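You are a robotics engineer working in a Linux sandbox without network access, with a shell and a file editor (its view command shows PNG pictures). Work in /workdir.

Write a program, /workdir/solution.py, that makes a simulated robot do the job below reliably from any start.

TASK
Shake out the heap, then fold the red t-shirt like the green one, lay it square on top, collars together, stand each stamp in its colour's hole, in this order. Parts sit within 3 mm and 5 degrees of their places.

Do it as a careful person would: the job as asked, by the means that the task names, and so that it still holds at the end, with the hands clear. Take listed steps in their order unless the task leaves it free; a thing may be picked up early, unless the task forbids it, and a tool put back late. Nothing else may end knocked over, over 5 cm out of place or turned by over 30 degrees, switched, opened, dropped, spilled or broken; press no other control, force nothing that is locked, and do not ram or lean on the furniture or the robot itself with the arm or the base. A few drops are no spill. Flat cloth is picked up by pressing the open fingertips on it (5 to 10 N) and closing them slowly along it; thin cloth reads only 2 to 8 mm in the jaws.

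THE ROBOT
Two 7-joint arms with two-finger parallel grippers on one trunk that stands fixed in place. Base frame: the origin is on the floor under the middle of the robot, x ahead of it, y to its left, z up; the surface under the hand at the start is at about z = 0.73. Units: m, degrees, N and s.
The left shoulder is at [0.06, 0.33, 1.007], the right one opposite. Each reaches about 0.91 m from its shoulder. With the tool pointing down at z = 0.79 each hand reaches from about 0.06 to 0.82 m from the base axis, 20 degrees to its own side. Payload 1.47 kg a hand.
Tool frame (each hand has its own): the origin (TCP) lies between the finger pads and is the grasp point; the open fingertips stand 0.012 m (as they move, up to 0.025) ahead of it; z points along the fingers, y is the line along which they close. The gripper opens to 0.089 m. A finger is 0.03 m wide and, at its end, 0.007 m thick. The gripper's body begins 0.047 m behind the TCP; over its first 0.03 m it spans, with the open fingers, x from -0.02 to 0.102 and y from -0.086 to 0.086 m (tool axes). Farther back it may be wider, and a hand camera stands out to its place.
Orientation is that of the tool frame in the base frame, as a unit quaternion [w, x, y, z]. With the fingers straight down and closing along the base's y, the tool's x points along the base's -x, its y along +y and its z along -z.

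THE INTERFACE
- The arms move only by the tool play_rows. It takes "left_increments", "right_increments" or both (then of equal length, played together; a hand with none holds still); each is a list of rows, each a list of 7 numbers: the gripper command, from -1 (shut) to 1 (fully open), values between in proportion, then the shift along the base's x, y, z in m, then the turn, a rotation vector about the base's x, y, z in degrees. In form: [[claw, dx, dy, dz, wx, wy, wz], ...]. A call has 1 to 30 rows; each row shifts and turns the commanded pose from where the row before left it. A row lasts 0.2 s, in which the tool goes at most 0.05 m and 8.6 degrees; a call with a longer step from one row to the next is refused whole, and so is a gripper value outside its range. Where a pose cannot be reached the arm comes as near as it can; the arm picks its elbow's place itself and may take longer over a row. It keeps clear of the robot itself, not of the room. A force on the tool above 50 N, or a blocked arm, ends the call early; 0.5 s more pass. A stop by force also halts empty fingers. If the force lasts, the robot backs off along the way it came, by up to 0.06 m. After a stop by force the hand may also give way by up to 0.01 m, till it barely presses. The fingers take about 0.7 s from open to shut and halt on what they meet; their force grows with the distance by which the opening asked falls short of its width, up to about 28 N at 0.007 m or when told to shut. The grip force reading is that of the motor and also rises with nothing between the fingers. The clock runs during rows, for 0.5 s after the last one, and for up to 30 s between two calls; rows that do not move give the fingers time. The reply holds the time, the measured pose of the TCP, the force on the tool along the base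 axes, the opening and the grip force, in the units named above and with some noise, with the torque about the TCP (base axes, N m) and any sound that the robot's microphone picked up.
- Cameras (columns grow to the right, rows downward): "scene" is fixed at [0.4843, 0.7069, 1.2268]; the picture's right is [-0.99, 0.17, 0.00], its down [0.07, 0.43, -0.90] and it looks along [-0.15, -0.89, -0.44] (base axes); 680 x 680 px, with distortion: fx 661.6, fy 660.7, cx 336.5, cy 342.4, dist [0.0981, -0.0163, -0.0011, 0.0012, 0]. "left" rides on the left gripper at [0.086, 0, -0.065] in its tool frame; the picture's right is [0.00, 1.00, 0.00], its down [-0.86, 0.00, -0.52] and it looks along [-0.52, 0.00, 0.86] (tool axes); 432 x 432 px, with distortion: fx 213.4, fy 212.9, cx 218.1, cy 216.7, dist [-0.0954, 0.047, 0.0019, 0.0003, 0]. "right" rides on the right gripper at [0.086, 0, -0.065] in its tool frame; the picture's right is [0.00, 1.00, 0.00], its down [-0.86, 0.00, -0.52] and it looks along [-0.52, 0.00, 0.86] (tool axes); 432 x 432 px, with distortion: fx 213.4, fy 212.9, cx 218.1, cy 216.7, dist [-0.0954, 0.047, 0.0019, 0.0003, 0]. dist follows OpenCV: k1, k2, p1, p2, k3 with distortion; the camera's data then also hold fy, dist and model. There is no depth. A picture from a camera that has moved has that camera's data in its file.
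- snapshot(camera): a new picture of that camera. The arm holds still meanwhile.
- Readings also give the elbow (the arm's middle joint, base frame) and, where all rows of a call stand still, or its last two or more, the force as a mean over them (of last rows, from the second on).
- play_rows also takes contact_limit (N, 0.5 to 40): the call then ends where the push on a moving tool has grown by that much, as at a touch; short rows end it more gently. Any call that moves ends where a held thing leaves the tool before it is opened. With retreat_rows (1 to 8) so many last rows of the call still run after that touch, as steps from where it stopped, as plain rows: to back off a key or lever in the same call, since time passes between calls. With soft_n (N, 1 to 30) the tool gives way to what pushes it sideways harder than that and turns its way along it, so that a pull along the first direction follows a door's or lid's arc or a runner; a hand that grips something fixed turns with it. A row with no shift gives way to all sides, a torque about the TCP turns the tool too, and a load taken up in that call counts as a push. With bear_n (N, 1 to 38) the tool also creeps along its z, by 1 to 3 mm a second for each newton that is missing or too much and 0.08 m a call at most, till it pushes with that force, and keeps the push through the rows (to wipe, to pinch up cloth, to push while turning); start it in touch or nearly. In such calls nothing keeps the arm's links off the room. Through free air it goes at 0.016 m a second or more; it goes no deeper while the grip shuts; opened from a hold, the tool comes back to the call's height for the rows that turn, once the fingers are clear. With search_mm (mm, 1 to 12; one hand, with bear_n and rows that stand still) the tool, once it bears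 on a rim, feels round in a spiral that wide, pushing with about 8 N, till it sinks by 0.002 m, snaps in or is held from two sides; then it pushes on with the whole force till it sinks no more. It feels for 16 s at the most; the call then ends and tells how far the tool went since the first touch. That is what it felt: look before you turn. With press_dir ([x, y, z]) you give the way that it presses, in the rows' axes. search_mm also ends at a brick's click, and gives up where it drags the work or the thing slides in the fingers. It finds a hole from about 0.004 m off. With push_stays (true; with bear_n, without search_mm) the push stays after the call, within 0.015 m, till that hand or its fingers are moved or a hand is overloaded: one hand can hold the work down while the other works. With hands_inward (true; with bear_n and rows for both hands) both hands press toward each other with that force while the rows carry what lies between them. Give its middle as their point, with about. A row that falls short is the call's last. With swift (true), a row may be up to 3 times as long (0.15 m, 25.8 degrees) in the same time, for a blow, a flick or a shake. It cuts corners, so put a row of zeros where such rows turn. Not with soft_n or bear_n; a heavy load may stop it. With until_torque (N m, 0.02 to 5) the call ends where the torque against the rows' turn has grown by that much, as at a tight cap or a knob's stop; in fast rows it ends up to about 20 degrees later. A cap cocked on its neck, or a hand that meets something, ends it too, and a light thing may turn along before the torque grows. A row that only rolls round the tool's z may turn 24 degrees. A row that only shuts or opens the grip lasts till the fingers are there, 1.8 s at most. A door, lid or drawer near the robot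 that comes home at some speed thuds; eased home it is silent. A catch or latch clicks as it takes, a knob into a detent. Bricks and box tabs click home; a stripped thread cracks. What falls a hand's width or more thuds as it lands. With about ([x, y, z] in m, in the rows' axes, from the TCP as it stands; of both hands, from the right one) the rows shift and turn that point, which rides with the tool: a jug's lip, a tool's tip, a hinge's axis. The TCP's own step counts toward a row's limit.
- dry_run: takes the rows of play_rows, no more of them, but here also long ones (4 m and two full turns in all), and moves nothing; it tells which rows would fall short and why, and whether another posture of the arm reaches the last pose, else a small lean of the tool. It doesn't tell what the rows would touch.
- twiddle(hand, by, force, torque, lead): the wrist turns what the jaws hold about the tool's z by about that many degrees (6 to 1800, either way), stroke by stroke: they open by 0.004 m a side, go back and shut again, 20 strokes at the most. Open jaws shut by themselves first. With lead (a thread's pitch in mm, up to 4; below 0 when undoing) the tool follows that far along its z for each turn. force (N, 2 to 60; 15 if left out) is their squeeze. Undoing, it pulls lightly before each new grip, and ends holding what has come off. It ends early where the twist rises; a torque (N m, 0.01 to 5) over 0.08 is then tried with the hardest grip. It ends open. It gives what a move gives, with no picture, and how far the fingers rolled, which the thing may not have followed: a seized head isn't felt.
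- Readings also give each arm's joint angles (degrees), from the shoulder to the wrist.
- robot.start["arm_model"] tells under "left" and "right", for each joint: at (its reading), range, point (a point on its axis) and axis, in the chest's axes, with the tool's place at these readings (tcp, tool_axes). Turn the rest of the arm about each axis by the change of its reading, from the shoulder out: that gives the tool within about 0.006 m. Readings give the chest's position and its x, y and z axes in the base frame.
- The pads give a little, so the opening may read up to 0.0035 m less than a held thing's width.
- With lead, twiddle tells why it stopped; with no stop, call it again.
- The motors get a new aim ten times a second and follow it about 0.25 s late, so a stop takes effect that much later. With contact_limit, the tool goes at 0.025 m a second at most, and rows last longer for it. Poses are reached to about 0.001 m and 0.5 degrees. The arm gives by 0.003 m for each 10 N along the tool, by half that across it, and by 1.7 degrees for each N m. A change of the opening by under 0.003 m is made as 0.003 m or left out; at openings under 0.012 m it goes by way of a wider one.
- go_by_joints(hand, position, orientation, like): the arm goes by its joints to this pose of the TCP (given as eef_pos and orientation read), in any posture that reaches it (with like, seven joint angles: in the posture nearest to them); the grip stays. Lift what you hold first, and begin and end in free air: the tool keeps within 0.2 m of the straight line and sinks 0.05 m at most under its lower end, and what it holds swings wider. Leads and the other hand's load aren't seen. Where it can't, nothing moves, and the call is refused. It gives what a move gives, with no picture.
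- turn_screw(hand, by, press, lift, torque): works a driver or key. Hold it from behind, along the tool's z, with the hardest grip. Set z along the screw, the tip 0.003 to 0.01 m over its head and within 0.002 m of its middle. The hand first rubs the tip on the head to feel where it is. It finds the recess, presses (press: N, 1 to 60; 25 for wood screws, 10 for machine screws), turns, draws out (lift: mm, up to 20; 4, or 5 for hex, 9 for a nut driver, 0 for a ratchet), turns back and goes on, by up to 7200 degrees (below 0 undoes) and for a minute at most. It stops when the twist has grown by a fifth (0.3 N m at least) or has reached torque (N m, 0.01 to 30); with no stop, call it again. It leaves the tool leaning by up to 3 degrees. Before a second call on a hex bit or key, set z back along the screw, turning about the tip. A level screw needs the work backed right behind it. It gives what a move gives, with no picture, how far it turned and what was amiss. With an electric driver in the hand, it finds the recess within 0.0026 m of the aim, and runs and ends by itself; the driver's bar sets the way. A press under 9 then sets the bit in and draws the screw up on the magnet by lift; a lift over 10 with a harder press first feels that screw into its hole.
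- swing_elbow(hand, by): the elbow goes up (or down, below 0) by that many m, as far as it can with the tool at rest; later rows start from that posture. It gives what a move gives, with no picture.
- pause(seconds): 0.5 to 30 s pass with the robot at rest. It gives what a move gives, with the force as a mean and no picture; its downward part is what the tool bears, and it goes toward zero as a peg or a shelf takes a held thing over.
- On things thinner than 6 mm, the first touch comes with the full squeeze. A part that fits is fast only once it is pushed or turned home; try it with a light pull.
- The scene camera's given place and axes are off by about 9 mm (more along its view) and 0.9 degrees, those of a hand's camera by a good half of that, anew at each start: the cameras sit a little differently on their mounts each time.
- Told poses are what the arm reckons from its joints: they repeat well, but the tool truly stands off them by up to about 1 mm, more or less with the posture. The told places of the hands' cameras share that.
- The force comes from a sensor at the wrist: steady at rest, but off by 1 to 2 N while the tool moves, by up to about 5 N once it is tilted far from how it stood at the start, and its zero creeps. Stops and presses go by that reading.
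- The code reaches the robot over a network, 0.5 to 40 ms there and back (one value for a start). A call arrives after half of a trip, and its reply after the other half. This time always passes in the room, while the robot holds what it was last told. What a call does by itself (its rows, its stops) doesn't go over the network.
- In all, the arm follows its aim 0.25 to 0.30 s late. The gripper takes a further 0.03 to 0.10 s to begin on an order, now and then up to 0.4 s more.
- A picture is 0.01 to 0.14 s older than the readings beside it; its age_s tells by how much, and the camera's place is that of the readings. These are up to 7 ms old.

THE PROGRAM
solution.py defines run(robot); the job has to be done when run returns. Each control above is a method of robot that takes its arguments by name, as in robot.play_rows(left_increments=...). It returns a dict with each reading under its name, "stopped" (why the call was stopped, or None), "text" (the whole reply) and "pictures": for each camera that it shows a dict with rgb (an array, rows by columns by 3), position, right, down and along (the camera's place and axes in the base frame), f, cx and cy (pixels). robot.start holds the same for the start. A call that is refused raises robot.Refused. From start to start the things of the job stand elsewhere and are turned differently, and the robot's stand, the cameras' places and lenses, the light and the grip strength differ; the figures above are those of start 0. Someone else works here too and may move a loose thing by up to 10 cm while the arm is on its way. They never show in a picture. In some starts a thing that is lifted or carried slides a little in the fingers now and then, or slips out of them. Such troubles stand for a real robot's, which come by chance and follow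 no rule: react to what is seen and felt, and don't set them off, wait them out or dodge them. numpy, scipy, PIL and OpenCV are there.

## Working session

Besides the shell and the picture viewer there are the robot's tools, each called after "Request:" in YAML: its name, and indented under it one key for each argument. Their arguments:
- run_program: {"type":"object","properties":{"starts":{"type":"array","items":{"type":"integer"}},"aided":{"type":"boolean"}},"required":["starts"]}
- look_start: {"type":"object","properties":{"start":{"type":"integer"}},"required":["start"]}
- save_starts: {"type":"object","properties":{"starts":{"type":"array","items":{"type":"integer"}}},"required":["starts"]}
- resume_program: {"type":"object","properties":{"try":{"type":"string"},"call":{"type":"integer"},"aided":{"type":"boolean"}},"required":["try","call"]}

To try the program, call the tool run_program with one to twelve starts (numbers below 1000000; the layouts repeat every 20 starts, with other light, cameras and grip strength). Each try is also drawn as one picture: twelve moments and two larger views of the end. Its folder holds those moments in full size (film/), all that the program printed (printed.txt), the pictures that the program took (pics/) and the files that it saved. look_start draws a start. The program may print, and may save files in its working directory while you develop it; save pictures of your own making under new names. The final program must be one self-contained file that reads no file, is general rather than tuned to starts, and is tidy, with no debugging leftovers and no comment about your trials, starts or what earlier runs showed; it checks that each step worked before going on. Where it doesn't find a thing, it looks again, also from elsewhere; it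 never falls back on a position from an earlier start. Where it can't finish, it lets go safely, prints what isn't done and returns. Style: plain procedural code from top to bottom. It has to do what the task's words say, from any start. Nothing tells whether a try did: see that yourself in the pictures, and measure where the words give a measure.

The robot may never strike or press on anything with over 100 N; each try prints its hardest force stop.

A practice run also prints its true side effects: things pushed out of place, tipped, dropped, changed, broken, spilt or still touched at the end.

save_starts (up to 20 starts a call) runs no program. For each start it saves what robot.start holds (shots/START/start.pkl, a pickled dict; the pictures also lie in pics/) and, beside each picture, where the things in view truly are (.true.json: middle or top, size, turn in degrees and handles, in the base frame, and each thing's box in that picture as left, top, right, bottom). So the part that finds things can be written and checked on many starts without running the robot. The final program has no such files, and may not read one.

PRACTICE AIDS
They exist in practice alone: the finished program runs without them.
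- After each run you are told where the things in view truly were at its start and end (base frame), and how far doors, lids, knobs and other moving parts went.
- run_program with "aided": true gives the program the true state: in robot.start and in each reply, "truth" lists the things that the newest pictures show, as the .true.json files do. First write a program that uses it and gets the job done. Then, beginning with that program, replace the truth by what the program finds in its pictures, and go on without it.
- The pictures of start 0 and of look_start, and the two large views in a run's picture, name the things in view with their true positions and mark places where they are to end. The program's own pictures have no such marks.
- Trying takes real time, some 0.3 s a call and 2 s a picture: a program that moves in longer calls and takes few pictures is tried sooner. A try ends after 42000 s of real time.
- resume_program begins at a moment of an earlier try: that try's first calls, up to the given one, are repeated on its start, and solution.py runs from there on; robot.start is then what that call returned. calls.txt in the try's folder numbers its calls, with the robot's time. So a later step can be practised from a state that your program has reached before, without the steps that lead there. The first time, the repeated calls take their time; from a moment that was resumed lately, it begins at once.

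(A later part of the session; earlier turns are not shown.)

```bash
cd /workdir && cat src/d_shirt.py
```

```text
# ---------------------------------------------------------------- seeing the shirt

# Half of the spread shirt's outline: across from its middle line, and up from its hem.
HEM, ARMPIT, CUFF_LOW, CUFF, SHOULDER, NECK = np.array([(0.16, 0), (0.158, 0.25), (0.189, 0.241), (0.243, 0.327), (0.135, 0.396), (0.052, 0.438)])
HALF = np.array([(0, 0), HEM, ARMPIT, CUFF_LOW, CUFF, SHOULDER, NECK, (0.03, 0.427), (0, 0.423)])
OUTLINE = np.r_[HALF, HALF[-2:0:-1] * (-1, 1)]
CORNER = np.array([(0.04, 0), HEM, (0.159, 0.15)])
COLLAR = np.r_[[(0.12, 0.404)], OUTLINE[6:11], [(-0.12, 0.404)]]
CHEST, THROAT, SLEEVE = np.array([(0, 0.22), HALF[-1], (0.19, 0.361)])
CELL = 0.002


def placed(pose, points):
    """Where points of a pattern lie at a pose: (x, y, the direction of the pattern's second axis)."""
    pose, points = np.asarray(pose), np.asarray(points)
    return pose[..., :2] + points[..., :1] * heading(pose[..., 2] - 90) + points[..., 1:] * heading(pose[..., 2])


def local(pose, places):
    """The reverse of `placed`."""
    pose = np.asarray(pose)
    off = places - pose[..., :2]
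    return np.stack([(off * heading(pose[..., 2] - 90)).sum(-1), (off * heading(pose[..., 2])).sum(-1)], -1)


def along(corners, step=0.006):
    """Points along a line through some corners."""
    return np.concatenate([np.linspace(a, b, int(length(b - a) / step) + 2)[:-1] for a, b in zip(corners, corners[1:])])


def rim_of(mask):
    """The contour of a mask's largest patch, or None."""
    closed = cv2.morphologyEx(np.uint8(mask), cv2.MORPH_CLOSE, cv2.getStructuringElement(cv2.MORPH_ELLIPSE, (5, 5)))
    return max(cv2.findContours(closed, cv2.RETR_EXTERNAL, cv2.CHAIN_APPROX_NONE)[0], key=cv2.contourArea, default=None)


def garment(picture, around, z, tint):
    """The largest patch of a tint in a picture: the places of its cloth, its rim and its print; or None."""
    places = grid(np.array(around) - 0.45, np.array(around) + 0.45, CELL)
    view, tinted = colours_at(picture, places, z) / picture['white'], dye(picture, places, z, tint) > 0.3
    depth = np.abs(view[..., 0] - view[..., 1])
    dyed = np.uint8(tinted & (depth > 0.3 * depth[tinted].sum() / max(tinted.sum(), 1)))
    rim = rim_of(dyed)
    if rim is None or cv2.contourArea(rim) * CELL ** 2 < 0.005:
        return None
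    inner = cv2.erode(cv2.fillPoly(np.zeros_like(dyed), [cv2.convexHull(rim)], 1), np.ones((3, 3)))
    white = (view[..., 0] < 1.18 * view[..., 2]) & (view.min(-1) > 0.45) & (inner > dyed)
    rim = rim_of(dyed | white)
    cloth = cv2.fillPoly(np.zeros_like(dyed), [rim], 1) > 0
    return {'cloth': places[cloth], 'rim': places[rim[:, 0, 1], rim[:, 0, 0]], 'print': places[white & cloth]}


def work_pose():
    """The free part of the table; the hands work side by side along its second axis."""
    return np.array([0.495, max(strip_middle()[1] + 0.36, 0.23), 70])


def see_shirt():
    """The red shirt as it lies on the table, seen from right above it; or None."""
    for shift in ((0, 0), (0, 0.25), (0, -0.25), (0.2, 0), (-0.2, 0)):
        target = state.get('shirt place', work_pose()[:2]) + shift
        for _ in range(3):
            picture = look('left' if target[1] > strip_middle()[1] + 0.05 else 'right', target, TABLE, 0.58)
            shirt = picture and garment(picture, target, TABLE + 0.004, 'red')
            if not shirt:
                break
            middle = (shirt['rim'].min(0) + shirt['rim'].max(0)) / 2
            if length(middle - target) < 0.05:
                return shirt
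            target = state['shirt place'] = middle
        if shirt:
            return shirt
    return None


def box_of(seen, toward):
    """The pose of a garment's bounding box, with its second axis nearest to a direction, and its size."""
    turn = cv2.minAreaRect(seen['rim'].astype(np.float32))[2]
    turn += 90 * round(wrap(toward - turn) / 90)
    rim = local((0, 0, turn), seen['rim'])
    return np.r_[placed((0, 0, turn), (rim.min(0) + rim.max(0)) / 2), turn], np.ptp(rim, axis=0)


def see_pile(tint):
    """The folded shirt that lies uppermost in the tray, with its pose (toward its collar) and its size; or None."""
    for shift in ((0, -0.14), (0.06, -0.10), (-0.06, -0.10)):
        target = strip_middle() + shift
        picture = look('right', target, STRIP_Z, 0.40)
        seen = picture and garment(picture, target, TABLE + (0.034 if tint == 'red' else 0.015), tint)
        if seen and len(seen['print']) > 200:
            box, size = box_of(seen, tray_pose()[2])
            ends = box[2] + 90 * (size[0] > size[1]) + np.array([0, 180])
            seen['pose'], seen['size'] = box_of(seen, ends[np.argmax(heading(ends) @ (box[:2] - np.median(seen['print'], 0)))])
            return seen
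    return None


def edges(shirt, pose, ups):
    """How far a shirt reaches to either side of a pose's second axis, at some places along it."""
    rim = local(pose, shirt['rim'])
    return np.array([[(side * rim[np.abs(rim[:, 1] - up) < 0.004, 0]).max(initial=0) for up in ups] for side in (1, -1)])


def nudged(pose, pivot, span, step, turns):
    """Poses near a pose: a point of the pattern is shifted, and the pattern turned about it."""
    shifts = grid((-span, -span), (span + 1e-6, span + 1e-6), step).reshape(-1, 2)
    poses = np.array([(*(placed(pose, pivot) + shift), pose[2] + turn) for shift in shifts for turn in turns])
    return np.c_[placed(poses, -pivot), poses[:, 2]]


def distance_to(outline):
    """A function that tells how far places lie outside an outline (below 0: inside it)."""
    low = outline.min(0) - 0.1
    inside = np.zeros(grid(low, outline.max(0) + 0.1, CELL).shape[:2], np.uint8)
    cv2.fillPoly(inside, [np.round((outline - low) / CELL)[:, ::-1].astype(np.int32)], 1)
    off = CELL * (cv2.distanceTransform(1 - inside, cv2.DIST_L2, 5) - cv2.distanceTransform(inside, cv2.DIST_L2, 5) + inside)
    return lambda places: map_coordinates(off, np.moveaxis((places - low) / CELL, -1, 0), order=0, mode='nearest')


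def fit_pattern(shirt):
    """The pose at which the spread shirt's outline best follows the rim."""
    outside = distance_to(OUTLINE)

    def scores(poses, blur):
        gaps = outside(local(poses[:, None], shirt['rim'][::5]))
        return (np.exp(-(gaps / blur) ** 2) - np.clip(gaps / 0.03, 0, 1)).sum(1)

    poses = nudged(np.r_[shirt['cloth'].mean(0) - CHEST, 90], CHEST, 0.08, 0.01, range(0, 360, 4))
    poses = np.concatenate([nudged(pose, CHEST, 0.008, 0.002, range(-3, 4)) for pose in poses[np.argsort(-scores(poses, 0.012))[:12]]])
    return poses[np.argmax(scores(poses, 0.006))]


def fit_part(shirt, pose, corners):
    """Fits a stretch of the outline to the rim near where it should be; gives its pose and its misfit."""
    points, outside = along(np.array(corners)), distance_to(shirt['rim'])
    for span, step, turns in ((0.04, 0.004, range(-18, 19, 3)), (0.003, 0.001, range(-2, 3))):
        poses = nudged(pose, points.mean(0), span, step, turns)
        misfits = np.sqrt(np.mean(outside(placed(poses[:, None], points)) ** 2, 1))
        pose = poses[np.argmin(misfits)]
    return pose, misfits.min()


def survey(shirt):
    """Adds to a seen shirt its pose, which of its parts lie clean, and how far it is from lying spread."""
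    pose, area = fit_pattern(shirt), len(shirt['cloth']) * CELL ** 2
    fits = {side: fit_part(shirt, pose, CORNER * (side, 1)) for side in (1, -1)}
    collar, collar_misfit = fit_part(shirt, pose, COLLAR)
    hems = {side: placed(fit, HEM * (side, 1)) for side, (fit, misfit) in fits.items() if misfit < (0.007 if area > 0.11 else 0.0045) and area > 0.07}
    shirt.update(area=area, hems=hems, collar=collar if collar_misfit < 0.007 and area > 0.07 else None, misfit=1.0)
    if len(hems) == 2 and shirt['collar'] is not None:
        foot = (hems[1] + hems[-1]) / 2
        pose = np.r_[foot, angle(placed(collar, THROAT) - foot)]
        body = np.r_[along(CORNER), along(CORNER * (-1, 1)), along(COLLAR)]
        shirt['misfit'] = np.sqrt(np.mean(distance_to(shirt['rim'])(placed(pose, body)) ** 2))
    shirt['pose'], across = pose, local(pose, shirt['rim'])[:, 0]
    shirt['sleeves'] = {side: (side * across).max() for side in (1, -1)}
    return shirt
```

```bash
cd /workdir && cat src/e_cloth.py
```

```text
# ---------------------------------------------------------------- handling cloth
#
# A hold is (place, closing direction, route). A route's rows are (x, y, height, turn): where the
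# fingertips go after the pinch, how high over the table, and how far the hand has turned by then.

BITE = 0.036
PILE_TILTS = (-14, -7, 0, 7, 14, 24)
P = dict(attempts=14, rounds=5, limit=27000, hard=33000, narrow=0.014)


def fingertips_at(xy, height, yaw, lean, width):
    cos, sin = heading(length(lean))
    return at(xy - 0.024 * sin * unit(lean), TABLE + height + 0.024 * cos + 0.012 * sin, yaw, lean, width)


def cloth_way(hand, hold, yaw, tilt, bed):
    """The states of one hand: high over the cloth, coming down on it, shut on it, and along its route."""
    place, _, route = hold
    ahead = heading(yaw)
    lean = np.clip(1.3 * reach_lean(hand, place, TABLE + 0.08) @ ahead - tilt, -35, 35)
    corner = 0.010 * np.clip(lean / 14, -1, 1)
    states = [fingertips_at(place + corner * ahead, height, yaw, lean * ahead, width)
              for height, width in ((0.13, BITE), (0.09, BITE), (bed + 0.024, BITE), (bed, BITE), (bed + 0.012, 0))]
    for *xy, height, turn in route:
        ahead = heading(yaw + turn)
        states.append(fingertips_at(xy + corner * ahead, height, yaw + turn, reach_lean(hand, xy, TABLE + height + 0.024) - tilt * ahead, 0))
    return np.array(states)


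def cloth_plan(options, bed=0.001, slack=45, tilts=(0,)):
    """Of several options, each {hand: hold}, the plan that suits the arms best; or None.

    The fingers close up to `slack` degrees off the hold's direction, or farther off where nothing else works.
    """
    plans = []
    for holds in options:
        ways, costs = {h: [] for h in holds}, {h: [] for h in holds}
        for h, hold in holds.items():
            for off in np.linspace(-slack, slack, 5):
                for yaw in (hold[1] + off - 90, hold[1] + off + 90):
                    for tilt in tilts:
                        ways[h].append(cloth_way(h, hold, yaw, tilt, bed))
                        costs[h].append(3e-4 * abs(off) + 4e-4 * length(ways[h][-1][2, 4:6]))
        room, plan = best_plan(ways, costs)
        note('option', room, state['worth'], {h: (w[3], j.round()) for h, (w, j) in plan.items()})
        if room > 0:
            plans.append((state['worth'], plan, holds))
    if not plans and slack < 40:
        return cloth_plan(options, bed, slack + 18, tilts)
    return max(plans, key=lambda entry: entry[0], default=(0, None, None))[1:]


def legs(plan, part, shifts=None):
    """The legs of `go` for a slice of a plan's states."""
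    ways = {h: way[part] + (shifts[h] if shifts else 0) for h, (way, _) in plan.items()}
    return [dict(zip(ways, states)) for states in zip(*ways.values())]


def holding(hand):
    return state['aim'][hand][6] < 0.001 < reading(hand, 'width')


def pinch(shirt, plan, holds):
    """Pinches the cloth as planned, if it still lies as it was seen; tells whether all hands hold it."""
    if not begin_plan(plan) or not go(*legs(plan, slice(1, 2)), {'rows': 2}):
        return False
    for hand, (place, _, _) in holds.items():
        places = place + grid((-0.03, -0.03), (0.031, 0.031), 0.005)
        to_cloth, to_print = (length(places[..., None, :] - shirt[part]).min(-1, initial=1) for part in ('cloth', 'print'))
        differ = np.mean((shows(snapshot(hand), places, TABLE + 0.004, 'red') != (to_cloth < CELL)) & (to_print > 0.015))
        note('differ', hand, differ)
        if differ > 0.3:
            return False
    near, low, raised = legs(plan, slice(2, 5))
    unloaded = {h: reading(h, 'force')[2] for h in plan}
    if not go(near, dict(low, rows=2)):
        return False
    for _ in range(int((min(s[2] for s in low.values()) - TABLE - 0.02) / 0.0015)):
        light = [h for h in plan if reading(h, 'force')[2] < unloaded[h] + 2]
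        if light:
            go({h: at(z=state['aim'][h][2] - 0.0015) for h in light})
    shut = {h: at(z=state['aim'][h][2] + 0.002, width=0) for h in plan}
    return go(dict(shut, rows=2), {'rows': 2}, raised) and all(holding(h) for h in plan)


def let_go(onward):
    """Opens the hands, strokes the pinched edge over in each one's direction and leaves."""
    sweeps = {h: at(state['aim'][h][:2] + 0.025 * unit(way)) for h, way in onward.items()}
    go({h: at(width=0.028) for h in onward}, {'rows': 2}, sweeps)
    go_home(*onward)


def give_up_hold():
    """After a failed move: lays down on the free part of the table whatever is still held."""
    held = [h for h in HANDS if holding(h)][:1]
    others = [h for h in HANDS if h not in held]
    go({h: at(width=0.04) for h in others}, {'rows': 2})
    go_home(*others)
    for hand in held:
        if state['aim'][hand][2] > TABLE + 0.2 or state['aim'][hand][1] < strip_middle()[1] + 0.04:
            free = state['shirt place'] = work_pose()[:2] - 0.08
            for xy, z in ((state['aim'][hand][:2], 1.25), (free, 1.25), (free, TABLE + 0.08)):
                go({hand: at(xy, z, None, reach_lean(hand, xy, z))})
        go({hand: at(width=0.04)}, {'rows': 2})
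        go_home(hand)


def across_hands():
    return angle(state['aim']['left'][:2] - state['aim']['right'][:2])


def shake(hands):
    direction = heading(across_hands() - 90 if len(hands) == 2 else 50)
    strokes = [dict({h: at(state['aim'][h][:2] + side * direction) for h in hands}, step=0.14) for side in (0.05, -0.05, 0.05, -0.05, 0)]
    return go(*strokes, {'rows': 10 if len(hands) == 2 else 1}, swift=True)


def handle(shirt, options, goal, hang=0, stretch=0.0, **planning):
    """Pinches the shirt and takes it along the best of the options' routes, which leave it near `goal`.

    With `hang`, so many rows of the route come after the shirt is stretched and shaken.
    Tells whether that went well; gives None where the arms can follow none of the routes.
    """
    plan, holds = cloth_plan(options, **planning)
    if plan is None:
        return None
    done = pinch(shirt, plan, holds)
    if done:
        state['shirt place'] = goal
    done = done and go(*legs(plan, slice(5, -hang or None)))
    if done and stretch:
        go(dict({h: at(state['aim'][h][:2] + side * stretch * heading(across_hands())) for h, side in zip(HANDS, (1, -1))}, step=0.005), contact_limit=2.5)
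        note('stretched', length(state['aim']['left'][:2] - state['aim']['right'][:2]))
    if done and hang:
        shifts = {h: np.r_[(state['aim'][h] - way[-hang - 1])[:2], np.zeros(5)] for h, (way, _) in plan.items()}
        done = all(holding(h) for h in plan) and shake(plan) and go(*legs(plan, slice(-hang, None), shifts))
    if not done or not all(holding(h) for h in plan):
        give_up_hold()
        return False
    let_go({h: route[-1][:2] - route[-2][:2] for h, (_, _, route) in holds.items()})
    return True


# ---------------------------------------------------------------- spreading the shirt

def inward(shirt, tip):
    """The direction in which the cloth lies from a place on its rim."""
    return unit(shirt['cloth'][length(shirt['cloth'] - tip) < 0.035].mean(0) - tip)


def edge_hold(shirt, tip, route, depth=0.013):
    """A hold on the rim, whose route is given for the rim's place."""
    way_in = inward(shirt, tip)
    route = np.array(route, float)
    route[:, :2] += depth * heading(angle(way_in) + route[:, 3])
    return tip + depth * way_in, angle(way_in), route


def farthest(shirt, place):
    return shirt['rim'][np.argmax(length(shirt['rim'] - place))]


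def nearest(shirt, place):
    return shirt['rim'][np.argmin(length(shirt['rim'] - place))]


def rope_end():
    return np.array([0.46, work_pose()[1] + 0.32])


def shake_into_rope(shirt, tips):
    """Shakes the shirt by one of some places on its rim and lays it down as a long rope."""
    start, end = rope_end() - (0.04, 0.53), rope_end()
    holds = [edge_hold(shirt, tip, [(*(2 * tip + start) / 3, 0.2, 0), (*start, 0.52, 0), (*(end - (0, 0.05)), 0.05, 0), (*end, 0.02, 0)]) for tip in tips]
    return handle(shirt, [{'left': hold} for hold in holds], end - (0, 0.21), hang=2, bed=0.003, slack=60)


def hang_and_lay(shirt, pairs, hanging, stretch, ends, aside=0.0, flip=None):
    """Lifts the shirt by a pair of places (left, right), stretches and shakes it, and draws it out on the table.

    `hanging` is how far it hangs down, `ends` are where along the work area's first axis the hands may
    come down, and `flip` asks to turn the shirt over, or not to.
    """
    options, drop = [], hanging + 0.025
    for left, right in pairs:
        middle, half, line = (left + right) / 2, length(left - right) / 2, angle(left - right)
        trailing = local((*middle, line), shirt['cloth'].mean(0))[0]
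        for last, skew in ends:
            work = work_pose() + (0, 0, skew)
            turn = wrap(work[2] - line)
            if abs(turn) > 130 or flip not in (None, trailing * last > 0):
                continue
            first = last - np.sign(last) * (hanging + 0.04)
            high, start, low, end = placed(work, np.c_[(0.5 * first, first, last - 0.07 * np.sign(last), last), [aside] * 4])
            stations = [(middle + (high - middle) * share, 0.06 + (drop - 0.06) * share, turn * share) for share in np.linspace(0, 1, 5)]
            stations += [(start, drop - 0.02, turn), (low, 0.05, turn), (end, 0.010, turn)]
            routes = [[(*(centre + side * half * heading(line + by)), height, by) for centre, height, by in stations] for side in (1, -1)]
            options.append({h: edge_hold(shirt, tip, route) for h, tip, route in zip(HANDS, (left, right), routes)})
    return handle(shirt, options, work_pose()[:2], hang=3, stretch=stretch, bed=0.002)


def over_tray(shirt):
    return np.sum(np.abs(local(tray_pose(), shirt['cloth'])).max(1) < 0.15) > 150


def take_off_tray(shirt):
    """Lifts the shirt off the tray by its middle and lays it on the free part of the table."""
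    place, free = shirt['cloth'][np.argmin(length(shirt['cloth'] - shirt['cloth'].mean(0)))], work_pose()[:2] - (0.06, 0.08)
    route = np.array([(*place, 0.2, 0), (*place, 0.42, 0), (*(free - (0, 0.08)), 0.42, 0), (*free, 0.05, 0)])
    return handle(shirt, [{hand: (place, 0, route)} for hand in HANDS], free, bed=0.029, slack=72)


def apex_and_end(shirt):
    """For a shirt that was laid by two far corners: the corner that trailed, and the nearer of the two."""
    rim = shirt['rim']
    ends = [rim[np.argmax(local(work_pose(), rim) @ (0.5, side))] for side in (1, -1)]
    apex = rim[np.argmin(rim @ heading(angle(ends[0] - ends[1]) - 90))]
    return apex, min(ends, key=lambda end: abs(length(end - apex) - 0.3))


def both_ways(a, b):
    return [(a, b), (b, a)]


def spreading_steps(shirt, history):
    """The steps that may spread the shirt further, the most promising first."""
    if over_tray(shirt):
        return [('tray', 0)]
    steps = []
    if shirt['collar'] is not None and shirt['area'] > 0.115:
        steps += [('side', side) for side in sorted(shirt['hems'], key=lambda side: 0.002 * side - min(shirt['sleeves'][side], 0.21))]
    if shirt['area'] > 0.11 or history[-1] == 'diagonal':
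        steps += [('hem', 0)] * (len(shirt['hems']) == 2) + [('shoulders', 0)] * (shirt['collar'] is not None)
    steps = [(step, side) for step, side in steps if (history[-4:] != [step] * 4 if step == 'side' else step not in history[-2:])]
    if history[-1] == 'diagonal' and shirt['area'] > 0.045:
        steps.append(('corner', 0))
    if history[-2:] == ['rope'] * 2:
        steps.append(('diagonal', 0))
    if history[-1] == 'rope':
        steps.append(('rope', 1))
    return steps + [('rope', 0)]


def spreading_step(shirt, step, side):
    """Takes one step; tells whether it went well, or gives None where the arms can't take it."""
    if step == 'tray':
        return take_off_tray(shirt)
    if step == 'side':
        pair = nearest(shirt, shirt['hems'][side]), nearest(shirt, placed(shirt['collar'], SLEEVE * (side, 1)))
        return hang_and_lay(shirt, [pair], 0.41, 0.012, [(0.18, 0), (-0.175, -8)], flip=len(shirt['print']) > 300)
    if step == 'hem':
        return hang_and_lay(shirt, both_ways(*(nearest(shirt, hem) for hem in shirt['hems'].values())), 0.43, 0.025, [(-0.175, 0)])
    if step == 'shoulders':
        pair = [nearest(shirt, placed(shirt['collar'], SHOULDER * (side, 1))) for side in (1, -1)]
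        return hang_and_lay(shirt, both_ways(*pair), 0.40, 0.012, [(0.22, 0)])
    if step == 'corner':
        return hang_and_lay(shirt, both_ways(*apex_and_end(shirt)), 0.44, 0.04, [(0.24, 0)])
    if step == 'diagonal':
        tip = farthest(shirt, rope_end())
        return hang_and_lay(shirt, [(farthest(shirt, tip), tip)], 0.31, 0.04, [(0.135, 0)], aside=0.04)
    tip = farthest(shirt, rope_end() if side else shirt['cloth'].mean(0))
    return shake_into_rope(shirt, [tip] if side else [tip, farthest(shirt, tip)])


def lies_spread(shirt, patience):
    """Tells whether the shirt lies flat and face down in the work area, with its collar toward the tray."""
    work, pose = work_pose(), shirt['pose']
    in_place = abs(wrap(pose[2] - work[2] + 183)) < 14 and length(placed(pose, CHEST) - work[:2]) < 0.08
    flat = shirt['misfit'] < 0.007 + 0.001 * patience and min(shirt['sleeves'].values()) > 0.175 - 0.01 * patience
    return in_place and flat and len(shirt['print']) < 300


def spread_shirt():
    """Shakes the shirt out till it lies spread; gives it as it lies then, or None."""
    history = ['']
    for attempt in range(P['attempts']):
        shirt = see_shirt()
        if shirt is None or time.time() > state['began'] + P['hard']:
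            return None
        survey(shirt)
        note('SHIRT', attempt, history[-1], 'area', shirt['area'], 'print', len(shirt['print']), shirt['pose'], 'misfit', shirt['misfit'], 'hems', list(shirt['hems']), 'collar', shirt['collar'] is not None, 'sleeves', *shirt['sleeves'].values())
        if history[-1] and lies_spread(shirt, history.count('side')):
            return shirt
        for step, side in spreading_steps(shirt, history):
            done = spreading_step(shirt, step, side)
            note('STEP', step, done, side)
            if done is not None:
                history.append(step if done else step + ' failed')
                break
    return None


# ---------------------------------------------------------------- folding

def fold_side(shirt, pose, side, crease):
    """Folds one side, with its sleeve, over onto the back, so far from the middle line."""
    holds = []
    for point, way_in, line in ((HEM + (0, 0.017), (-1, 0), crease + 0.013), (CUFF, (-1, -0.1), crease + 0.008)):
        expected = placed(pose, point * (side, 1))
        tip = nearest(shirt, expected)
        way_in = unit(placed(pose, np.multiply(way_in, (side, 1))) - pose[:2]) if length(tip - expected) < 0.02 else inward(shirt, tip)
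        place = tip + 0.011 * way_in
        across, up = local(pose, place) * (side, 1)
        radius = across - line
        route = [(*placed(pose, (side * (line + (radius - 0.012) * cos), up)), 0.016 + 0.8 * (radius - 0.02) * sin, 0)
                 for cos, sin in heading(np.array([40, 75, 110, 145, 180]))]
        holds.append((place, angle(way_in), np.array(route)))
    return handle(shirt, [dict(zip(HANDS, holds))], placed(pose, CHEST), slack=30)


def end_of(shirt, toward, inset):
    """The pose of the middle of one end of the narrow shirt, two places to hold as seen from there, and the shirt's length."""
    box, size = box_of(shirt, toward)
    sides = edges(shirt, box, [size[1] / 2 - 0.036])[:, 0]
    end = np.r_[placed(box, ((sides[0] - sides[1]) / 2, size[1] / 2)), box[2]]
    rim, half = local(end, shirt['rim']), max(sides.mean() - 0.014, 0.064)
    depth = np.mean([rim[np.abs(rim[:, 0] - across) < 0.004, 1].max(initial=-0.03) for across in (half, -half)])
    return end, np.array([(half, depth - inset), (-half, depth - inset)]), size[1]


def end_holds(end, places, stations):
    """The holds that take two places (left, right) on an end, as seen from that end, along some stations.

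    A station is (x, y, height, turn) for the middle of that end.
    """
    return {hand: (placed(end, place), end[2], np.array([(*placed((x, y, end[2] + turn), place), height, turn) for x, y, height, turn in stations]))
            for hand, place in zip(HANDS, places)}


def fold_in_half(shirt, toward):
    """Draws the narrow shirt within reach by its shoulders and lays them over onto its hem."""
    end, places, span = end_of(shirt, toward, 0.015)
    draw = max(min(placed(end, (0, -span))[1] - 0.26, end[1] - strip_middle()[1] + 0.04) / 0.94, -0.035)
    stations = [(*placed(end, (0, up)), height, 0) for up, height in
                ((draw / 2, 0.07), (draw, 0.12), (draw - 0.086, 0.168), (draw - 0.196, 0.162), (draw - 0.281, 0.10), (draw - 0.331, 0.028))]
    note('HALF', end, places.ravel(), span, draw)
    return handle(shirt, [end_holds(end, pair, stations) for pair in both_ways(*places)], placed(end, (0, draw - 0.275)), slack=16, tilts=PILE_TILTS)


def carry_to_pile(shirt, toward, green):
    """Lifts the folded shirt by its fold and lays it on the green one, its collar first."""
    end, places, _ = end_of(shirt, toward, 0.011)
    pile, half = green['pose'], green['size'][1] / 2
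    turn = wrap(pile[2] + 180 - end[2])
    free = np.array([max(placed(pile, (0, half - 0.01))[0], 0.4), max(end[1], strip_middle()[1] + 0.12)])
    stations = [(*(end[:2] + (free - end[:2]) * share), height, turn * by)
                for share, by, height in ((0.1, 0, 0.10), (0.4, 0.3, 0.21), (0.7, 0.65, 0.28), (1, 1, 0.30))]
    stations += [(*placed(pile, (across, half + ahead)), height, turn) for across, ahead, height in
                 ((-0.045, 0.015, 0.30), (-0.015, 0.015, 0.295), (0, 0.015, 0.285), (0, 0.015, 0.265), (0, 0.015, 0.24), (0, 0.015, 0.24),
                  (0, -0.045, 0.195), (0, -0.155, 0.10), (0, 0.006 - 2 * half, 0.045))]
    return handle(shirt, [end_holds(end, places, stations)], pile[:2], bed=0.004, slack=16, tilts=PILE_TILTS)


def make_fold(shirt, fold, *arguments):
    """Makes a fold, anew where the pinch missed; gives the shirt as it lies then, or None."""
    for _ in range(3):
        before = len(shirt['cloth'])
        done = fold(shirt, *arguments)
        note('STEP', fold.__name__.replace('fold_side', 'fold').replace('fold_in_half', 'half'), done)
        shirt = None if done is None else see_shirt()
        if shirt is None or len(shirt['cloth']) < 0.9 * before:
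            return shirt
    return None


def fold_sides(shirt, width):
    """Folds both sides onto the back; gives the narrow shirt if it came out straight and so wide, or None."""
    pose, ups = shirt['pose'], np.linspace(0.02, 0.38, 7)
    shirt = make_fold(shirt, fold_side, pose, 1, width / 2)
    if shirt is None:
        return None
    (hem, hem_misfit), (collar, collar_misfit) = fit_part(shirt, pose, CORNER * (-1, 1)), fit_part(shirt, pose, COLLAR[1:])
    foot = placed(hem, HEM * (-1, 1)) + HEM[0] * heading(pose[2] - 90)
    pose = np.r_[foot, angle(placed(collar, THROAT) - foot)]
    off = edges(shirt, pose, ups)[0] - width / 2
    note('FOLDED', 1, pose, hem_misfit, collar_misfit, off)
    if max(hem_misfit, collar_misfit) > 0.007 or np.abs(off).max() > 0.022:
        return None
    shirt = make_fold(shirt, fold_side, pose, -1, width / 2 - 0.005 - np.clip(np.median(off), -0.007, 0.007))
    if shirt is None:
        return None
    off = edges(shirt, pose, ups).sum(0) - width
    note('FOLDED', 2, box_of(shirt, pose[2]), off, len(shirt['print']))
    return shirt if np.abs(off).max() < 0.028 and abs(box_of(shirt, pose[2])[1][1] - NECK[1]) < 0.025 else None


def lies_folded(shirt, toward, green):
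    """Tells whether the shirt lies on the table in about the green one's size, with its print up."""
    size = box_of(shirt, toward)[1]
    note('FOLDED', 3, box_of(shirt, toward), len(shirt['print']))
    return np.abs(size - green['size']).max() < 0.03 and len(shirt['print']) > 0.45 * len(green['print']) and not over_tray(shirt)


def untidiness(red, green, pile):
    """How far the red shirt is from lying neatly on the green one, which lies at `pile`; up to 1 is neat."""
    rim = local(pile, red['rim'])
    beyond = np.r_[rim.max(0), -rim.min(0)] - np.tile(green['size'], 2) / 2
    collar = rim[rim[:, 1] > rim[:, 1].max() - 0.012, 0]
    prints = local(pile, red['print'].mean(0)) - local(green['pose'], green['print'].mean(0))
    faults = [np.abs(beyond).max() / 0.017,
              np.abs(red['size'] - green['size'] - 0.005).max() / 0.018,
              abs(wrap(red['pose'][2] - pile[2])) / 4,
              (1 - len(red['cloth']) * CELL ** 2 / red['size'].prod()) / 0.14,
              abs(collar.min() + collar.max()) / 0.036,
              length(prints) / 0.025,
              (1 - len(red['print']) / len(green['print'])) / 0.4]
    note('LAID', np.round(faults, 2), beyond, red['size'], prints)
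    return max(faults)


def lay_on_pile(shirt, toward):
    """Lays the folded shirt on the green one; gives how untidily it lies there, or None if it doesn't."""
    for _ in range(3):
        green = shirt and find_tray() and see_pile('green')
        if not green or not lies_folded(shirt, toward, green):
            return None
        tray = tray_pose()
        note('PILE', green['pose'], green['size'])
        done = carry_to_pile(shirt, toward, green)
        note('STEP', 'pile', done)
        if done is None:
            return None
        if done:
            red = find_tray() and see_pile('red')
            pile = np.r_[placed(tray_pose(), local(tray, green['pose'][:2])), green['pose'][2] + tray_pose()[2] - tray[2]]
            return red and untidiness(red, green, pile)
        shirt = see_shirt()
    return None


def fold_shirt():
    """Spreads and folds the shirt and lays it on the green one, anew till it lies there neatly.

    Gives how untidily it lies there in the end, or None if it doesn't.
    """
    for patience in range(P['rounds']):
        note('ROUND', patience)
        spread = spread_shirt()
        green = spread and find_tray() and see_pile('green')
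        narrow = green and fold_sides(spread, green['size'][0] - P['narrow'])
        folded = narrow and make_fold(narrow, fold_in_half, spread['pose'][2])
        fault = folded and lay_on_pile(folded, spread['pose'][2])
        if fault and fault < 1 + 0.1 * patience or time.time() > state['began'] + P['limit']:
            break
    return fault
```

```bash
cd /workdir && cat src/f_stamps.py src/g_main.py; cat dev/m_full.py dev/build.sh dev/wrap.py dev/film.py
```

```text
# ---------------------------------------------------------------- the stamps
#
# A stamp is (place, axis): where its middle is, and the direction from its foot to its knob.

PROFILE = np.array([(0.005, 0.0105), (0.038, 0.011), (0.042, 0.009), (0.048, 0.011), (0.053, 0.011), (0.059, 0.0065)])
UP = np.array([0, 0, 1.0])
CARRY_Z = TABLE + 0.13
STANDING_Z = TABLE + 0.052
LYING_Z = TABLE + 0.027


def match_stamp(picture, colour, place, axis):
    """How well a picture shows a stamp with this axis near a place, and just where."""
    z, step, reach = TABLE + (STAMP_HEIGHT / 2 if axis[2] else STAMP_RADIUS), 0.0005, 0.012
    circle = heading(np.arange(0, 360, 15)) @ np.linalg.svd([axis])[2][1:]
    surface = (PROFILE[:, :1, None] - STAMP_HEIGHT / 2) * axis + PROFILE[:, 1:, None] * circle
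    for _ in range(2):
        rays = np.r_[place, z] + surface - picture['place']
        shadow = picture['place'][:2] + rays[..., :2] * (z - picture['place'][2]) / rays[..., 2:]
        low, high = shadow.min((0, 1)) - 0.005, shadow.max((0, 1)) + 0.005
        inside = np.zeros(grid(low, high, step).shape[:2], np.uint8)
        for part in np.round(8 * (np.concatenate([shadow[:-1], shadow[1:]], 1) - low)[..., ::-1] / step).astype(np.int32):
            cv2.fillConvexPoly(inside, cv2.convexHull(part), 1, shift=3)
        outside = cv2.dilate(inside, cv2.getStructuringElement(cv2.MORPH_ELLIPSE, (15, 15))) - inside
        view = dye(picture, grid(low - reach, high + reach, step), z, colour)
        scores = cv2.matchTemplate(np.float32(view), np.float32(inside / inside.sum() - outside / outside.sum()), cv2.TM_CCORR)
        place = place - reach + step * np.argwhere(scores > scores.max() - 0.02).mean(0)
    return scores.max(), place, axis


def stamp_in(picture, colour, around, span):
    """The stamp of a colour that stands or lies near a place; or None."""
    places = grid(np.array(around) - span, np.array(around) + span, CELL)
    matches = []
    for patch in patches(shows(picture, places, TABLE + 0.02, colour)):
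        points = places[patch]
        on_strip = np.all(np.abs(local(tray_pose(), points.mean(0)) - (-0.117, 0)) < (0.015, 0.14))
        if 0.0002 < len(points) * CELL ** 2 < 0.003 and not on_strip:
            line = np.r_[np.linalg.eigh(np.cov(points.T))[1][:, 1], 0]
            matches += [match_stamp(picture, colour, points.mean(0), axis) for axis in (UP, line, -line)]
    best = max(matches, key=lambda match: match[0] + 0.03 * match[2][2], default=(0,))
    note('match', colour, [round(float(m[0]), 2) for m in matches])
    return best[1:] if best[0] > 0.4 else None


def find_stamps(colours):
    """The stamps of these colours that are on the table."""
    found = {}
    for shift in ((0, 0), (0, 0.14), (0.08, -0.08), (-0.2, 0.3), (0.12, 0.3)):
        picture = look('right', beside_tray() + shift, TABLE, 0.42)
        for colour in colours if picture else ():
            found[colour] = found.get(colour) or stamp_in(picture, colour, beside_tray() + shift, 0.25)
        if all(map(found.get, colours)):
            break
    for colour, stamp in found.items():
        picture = stamp and not stamp[1][2] and look('right', stamp[0], TABLE, 0.2)
        found[colour] = picture and stamp_in(picture, colour, stamp[0], 0.06) or stamp
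    return {colour: stamp for colour, stamp in found.items() if stamp}


def in_its_hole(picture, colour):
    """Tells whether a hole shows its ring's colour, and about as brightly."""
    places = state['rings'][colour] + np.array([0.003, 0.006, 0.016])[:, None, None] * heading(np.arange(0, 360, 20))
    brightness = np.median(colours_at(picture, places, STRIP_Z).max(-1), 1)
    return shows(picture, places[:2], STRIP_Z, colour).mean() > 0.5 and brightness[0] > 0.7 * brightness[2]


def sight_in():
    """Takes out what is left of the right camera's offset, from a ring as seen from two opposite sides."""
    hole, row = state['rings']['yellow'], tray_pose()[2]
    ways = [filled(at(hole, CLEAR_Z, yaw, (0, 0), WIDE), at(z=CARRY_Z - 0.02), at(yaw=yaw + turn)) for yaw in (row, row + 180) for turn in (-180, 180)]
    room, plan = best_plan({'right': ways})
    sightings = []
    if room > 0 and begin_plan(plan):
        for s in plan['right'][0][1:]:
            picture = go({'right': s}, {'rows': 2}) and snapshot('right')
            sightings.append(ring_near(picture, hole) if picture else None)
        note('sight in', room, sightings)
        if all(seen is not None for seen in sightings):
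            state['mount']['right'][:3] += picture['axes'] @ np.r_[(sightings[0] - sightings[1]) / 2, 0]
    go_home('right')


def crowding(place, yaw, half_width, obstacles):
    """The cost of how near the open fingers come to other things."""
    beyond = np.abs(local((*place, yaw), obstacles)) - (half_width, 0.017)
    return 3 * max(0.012 - length(np.maximum(beyond, 0)).min(initial=1), 0)


def stamp_way(place, low, yaw, tilt, width, goal, goal_low, goal_yaw, goal_tilt):
    """High up, in sight of the stamp, over it, at it, up again, round the tray's corner, over the goal and at the goal."""
    goal_yaw = yaw + wrap(goal_yaw - yaw)
    start, end = local(tray_pose(), np.array([place, goal]))
    corner, beside = placed(tray_pose(), [(min(start[0], -0.19), min(start[1], 0.23)), (min(end[0], -0.19), end[1])])
    high = at(place - 0.04 * (tilt > -20) * heading(yaw), CARRY_Z + 0.03, yaw, min(tilt, 0) * heading(yaw), width)
    return filled(high, at(z=STANDING_Z + 0.055), at(place, lean=tilt * heading(yaw)), at(z=low), at(z=CARRY_Z), at(corner),
                  at(beside, None, goal_yaw, goal_tilt * heading(goal_yaw)), at(goal), at(z=goal_low))


def take_stamp(colour, stamp, ways, costs):
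    """Grips a stamp and carries it over the goal of the best of the ways; gives that way, or None."""
    tried = np.array([s[3] for s in state['grips'] if length(s[:2] - stamp[0]) < 0.02])
    costs = [cost + 2e-5 * abs(way[-1, 3] - way[0, 3]) + 0.01 * np.sum(np.abs(wrap(way[0, 3] - tried)) < 25) for way, cost in zip(ways, costs)]
    room, plan = best_plan({'right': ways}, {'right': costs})
    way = plan['right'][0][1:]
    state['grips'].append(way[2].copy())
    note('stamp', colour, stamp, room, way[1], way[-1], plan['right'][1].round())
    if room < 0 or not begin_plan(plan) or not go({'right': way[0]}, {'rows': 2}):
        return None
    seen = stamp_in(snapshot('right'), colour, stamp[0], 0.06)
    note('close look', seen)
    if seen is None or length(seen[0] - stamp[0]) > 0.012 or abs(seen[1] @ stamp[1]) < 0.97:
        return None
    way[1:4, :2] += seen[0] - stamp[0]
    if go({'right': way[1]}) and go({'right': way[2], 'step': 0.02}, contact_limit=5) and go({'right': at(width=0)}):
        carry = [{'right': np.r_[s[:6], 0], 'step': 0.035} for s in way[3:-1]]
        if abs(reading('right', 'width') - 2 * STAMP_RADIUS) < 0.005 or abs(reading('right', 'width') - STAMP_HEIGHT) < 0.005:
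            if go(*carry, {'rows': 2}) and holding('right'):
                return way
    if holding('right'):
        put_back(way)
    return None


def lower_stamp(z):
    """Lowers the held stamp till it touches; gives how far over the expected height the hand then is."""
    go({'right': at(z=z + 0.03)})
    go({'right': at(z=z - 0.008), 'step': 0.005}, contact_limit=3)
    return reading('right', 'eef_pos')[2] - z


def release_stamp():
    go({'right': at(width=reading('right', 'width') + 0.016), 'rows': 3}, {'rows': 2}, {'right': at(z=CARRY_Z), 'step': 0.03})


def put_back(way):
    if state['aim']['right'][2] > STANDING_Z + 0.002:
        back = way[3:-1][:1 + np.argmin(length(way[3:-1, :2] - state['aim']['right'][:2]))][::-1]
        if go({'right': at(z=CARRY_Z)}, *[{'right': np.r_[s[:6], 0], 'step': 0.035} for s in back]):
            lower_stamp(way[2, 2])
    release_stamp()


def free_place():
    return placed(tray_pose(), (-0.27, 0.14))


def raise_stamp(colour, stamp, obstacles):
    """Brings a fallen stamp a step on: to the free table with its knob toward the arm, and there upright."""
    place, line = stamp[0], angle(stamp[1])
    free = free_place()
    inward_yaw = angle(shoulder('right')[:2] - free) + 25
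    if length(place - free) < 0.06 and abs(wrap(line - inward_yaw)) < 30:
        goals = [(placed(tray_pose(), spot), line + turn) for spot in ((-0.27, 0.06), (-0.35, 0.07), (-0.23, -0.02)) for turn in range(-150, 180, 30)]
        ways = [stamp_way(place + 0.011 * heading(line), LYING_Z, line, -60, 0.04, goal, TABLE + 0.039, yaw, 30) for goal, yaw in goals]
        costs = [max(0.13 - length(obstacles - goal).min(initial=1), 0) for goal, _ in goals]
    else:
        obstacles = np.r_[obstacles, placed(tray_pose(), along(0.145 * np.array([(1, 1), (1, -1), (-1, -1), (-1, 1), (1, 1)])))]
        grips = [(place + shift * heading(line + turn), line + turn, width, tilt) for turn, width in ((0, 0.036), (180, 0.036), (90, 0.072), (-90, 0.072))
                 for shift in (0, -0.008, 0.008) for tilt in (0, -15, 15)]
        ways = [stamp_way(spot, LYING_Z + 2e-4 * abs(tilt), yaw, tilt, width, free, LYING_Z, yaw - line + inward_yaw, tilt) for spot, yaw, width, tilt in grips]
        costs = [crowding(spot, yaw, width / 2 + 0.015, obstacles) + 0.2 * width + 0.3 * length(spot - place) + 2e-4 * abs(tilt) for spot, yaw, width, tilt in grips]
    way = take_stamp(colour, stamp, ways, costs)
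    if way is not None:
        note('set down', lower_stamp(way[-1, 2]))
        release_stamp()
    return way is not None


def seat_stamp(colour, stamp, obstacles):
    """Stands an upright stamp in its hole; tells whether it went straight in."""
    hole, row = state['rings'][colour], tray_pose()[2]
    grips = [(yaw, tilt, end) for yaw in range(0, 360, 15) for tilt in (0, -12, 12, -24, 24) for end in (row, row + 180)]
    ways = [stamp_way(stamp[0], STANDING_Z, yaw, tilt, 0.044, hole, STANDING_Z + 0.004, end, tilt) for yaw, tilt, end in grips]
    way = take_stamp(colour, stamp, ways, [crowding(stamp[0], yaw, 0.036, obstacles) + 3e-5 * tilt ** 2 for yaw, tilt, _ in grips])
    if way is None:
        return False
    picture = snapshot('right')
    seen = ring_near(picture, hole)
    note('hole', hole, seen)
    if seen is None or shows(picture, seen + 0.016 * heading(np.arange(0, 360, 20))[None], STRIP_Z, colour).mean() < 0.5:
        put_back(way)
        return False
    state['rings'] = {name: ring + seen - hole for name, ring in state['rings'].items()}
    go({'right': at(seen, way[-1, 2] + 0.03)}, {'rows': 2})
    note('off', reading('right', 'eef_pos')[:2] - seen)
    go({'right': at(2 * seen - reading('right', 'eef_pos')[:2])})
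    over = lower_stamp(way[-1, 2])
    note('depth', over)
    straight_in = over < 0.004
    if not straight_in:
        search = {'search_mm': 6} if over > 0.016 else {}
        call('play_rows', right_increments=[[-1, 0, 0, 0, 0, 0, 0]] * 6, bear_n=8, press_dir=[0, 0, -1], **search)
        state['aim']['right'] = measured('right', state['aim']['right'])
        over = reading('right', 'eef_pos')[2] - way[-1, 2]
        note('depth', over)
    if over > 0.008:
        put_back(way)
    else:
        release_stamp()
    return straight_in


def stand_stamps():
    """Stands the stamps in their holes, from the near end of the row on; gives the colours that are still out."""
    missing, failures = COLOURS[::-1], []
    for attempt in range(24):
        picture = find_tray()
        if picture is None:
            break
        missing = [colour for colour in COLOURS[::-1] if not in_its_hole(picture, colour)]
        stamps = find_stamps(missing) if missing else {}
        note('stamps', missing, stamps)
        if not stamps:
            break
        if attempt == 0:
            sight_in()
        rank = {colour: failures.count(colour) // 2 + (0 if axis[2] else 0.1 + length(place - free_place())) for colour, (place, axis) in stamps.items()}
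        for colour in sorted(rank, key=rank.get):
            stamp = stamps.pop(colour)
            circle = STAMP_RADIUS * heading(np.arange(0, 360, 30))
            obstacles = np.reshape([place + shift * axis[:2] + circle for place, axis in stamps.values() for shift in (-0.017, 0.017)], (-1, 2))
            done = seat_stamp(colour, stamp, obstacles) if stamp[1][2] else raise_stamp(colour, stamp, obstacles)
            go_home('right')
            if not done:
                failures.append(colour)
            if not done or not stamp[1][2]:
                break
    return missing


# ---------------------------------------------------------------- the job

def get_ready(robot):
    """Brings both hands home, finds the tray and the wall and sets the cameras right."""
    start = robot.start
    state.update(robot=robot, reply=start, model=start['arm_model'], chest=np.array(start['chest position']),
                 mount={h: np.zeros(6) for h in HANDS}, white={}, grips=[], began=time.time())
    state['aim'] = {h: measured(h, at(yaw=0, width=WIDE)) for h in HANDS}
    state['wall'] = shoulder('right')[1] - 0.15
    for hand, side in zip(HANDS, (-1, 1)):
        unwind = 40 * side * np.sign(reading(hand, 'joint angles')[6])
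        go({hand: at(HOME[hand][:2], HOME[hand][2], state['aim'][hand][3] + unwind)})
    for hand in HANDS[::-1]:
        if not any(('rings' in state and tries == 0 or find_tray()) and calibrate(hand) for tries in range(3)):
            return False
    state['wall'] = find_wall()
    note('wall', state['wall'])
    return True


def run(robot):
    if not get_ready(robot):
        print('Not done: the tray with its holes was not found, so the shirt and the stamps were left as they are.')
        return
    fault = fold_shirt()
    if fault is None:
        print('Not done: the red t-shirt does not lie folded on the green one, so the stamps were left as they are.')
        return
    missing = stand_stamps()
    if fault > 1.4:
        print('Not done: the red t-shirt lies on the green one, but not neatly.')
    if missing:
        print('Not done: these stamps are not in their holes:', ', '.join(missing))
    if fault <= 1.4 and not missing:
        print('Done: the red t-shirt lies folded on the green one and the stamps stand in their holes.')
_run = run
def run(robot):
    P.update(limit=4300, hard=5200)
    guarded(_run, robot)
#!/bin/bash
# build.sh main.py : development build
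cd /workdir; cat src/*.py dev/wrap.py "$@" > solution.py; python3 -m py_compile solution.py
# ================= development only
import pickle as _pickle
np.set_printoptions(precision=4, suppress=True, linewidth=250)
def note(*a):
    with open('log.txt', 'a') as f:
        print('  *', *[round(v, 4) if isinstance(v, float) else v for v in a], file=f)
class Logged:
    def __init__(s, robot):
        s.robot, s.start, s.Refused, s.n, s.t, s.truth = robot, robot.start, robot.Refused, 0, robot.start.get('t', 0), {}
        s.keep(robot.start)
        note('began', time.time())
    def keep(s, r):
        for th in r.get('truth', []):
            s.truth[th['name']] = th
    def __getattr__(s, name):
        def f(**kw):
            t = time.time()
            try:
                r = getattr(s.robot, name)(**kw)
            except s.Refused as e:
                note('REFUSED', name, e); raise
            s.n += 1
            s.keep(r)
            with open('calls.pkl', 'ab') as o:
                _pickle.dump((name, kw, {k: v for k, v in r.items() if k != 'pictures'}, {k: state.get(k) for k in ('mount', 'white', 'wall', 'rings')}), o)
            with open('log.txt', 'a') as o:
                if 't' in r:
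                    n = max([len(v) for k, v in kw.items() if k.endswith('increments')] + [0])
                    print('#%d %s n=%d t=%.1f dt=%.1f real=%.0f' % (s.n, name, n, r['t'], r['t'] - s.t, time.time() - t),
                          *[f"| {h[0]} {np.array(r[h+'_eef_pos'])} w={r[h+'_width']} F={r[h+'_force']} J={np.round(r[h+'_joint angles']).astype(int).tolist()}"
                            for h in HANDS if kw.get('hand') == h or h + '_increments' in kw], file=o)
                    s.t = r['t']
                    for line in r['text'].split('\n'):
                        if not line.startswith(('t:', 'left_', 'right_', 'chest', 'left joints allow', 'right joints allow')):
                            print('   >', line, file=o)
                else:
                    print('#%d SNAP %s' % (s.n, kw.get('camera')), file=o)
            return r
        return f
def guarded(job, robot):
    import traceback
    robot = Logged(robot)
    try:
        job(robot)
    except Exception:
        note('CRASH', traceback.format_exc()); print('CRASH', traceback.format_exc()[-300:])
    note('ended', time.time())
def peek(tag, *cameras):
    for camera in cameras or ('scene',):
        note('PEEK', tag)
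        state['robot'].snapshot(camera=camera)
_let_go, _shake, _see, _pile = let_go, shake, see_shirt, see_pile
def let_go(onward):
    peek('held')
    _let_go(onward)
def shake(hands):
    done = _shake(hands)
    peek('hang')
    return done
def truth():
    t = state['robot'].truth.get('red t-shirt')
    note('TRUE', t and {k: v for k, v in t.items() if k not in ('name', 'box')})
def see_shirt():
    shirt = _see()
    note('SEEN', 'shirt'); truth()
    return shirt
def see_pile(tint):
    pile = _pile(tint)
    note('SEEN', tint); truth()
    return pile
```

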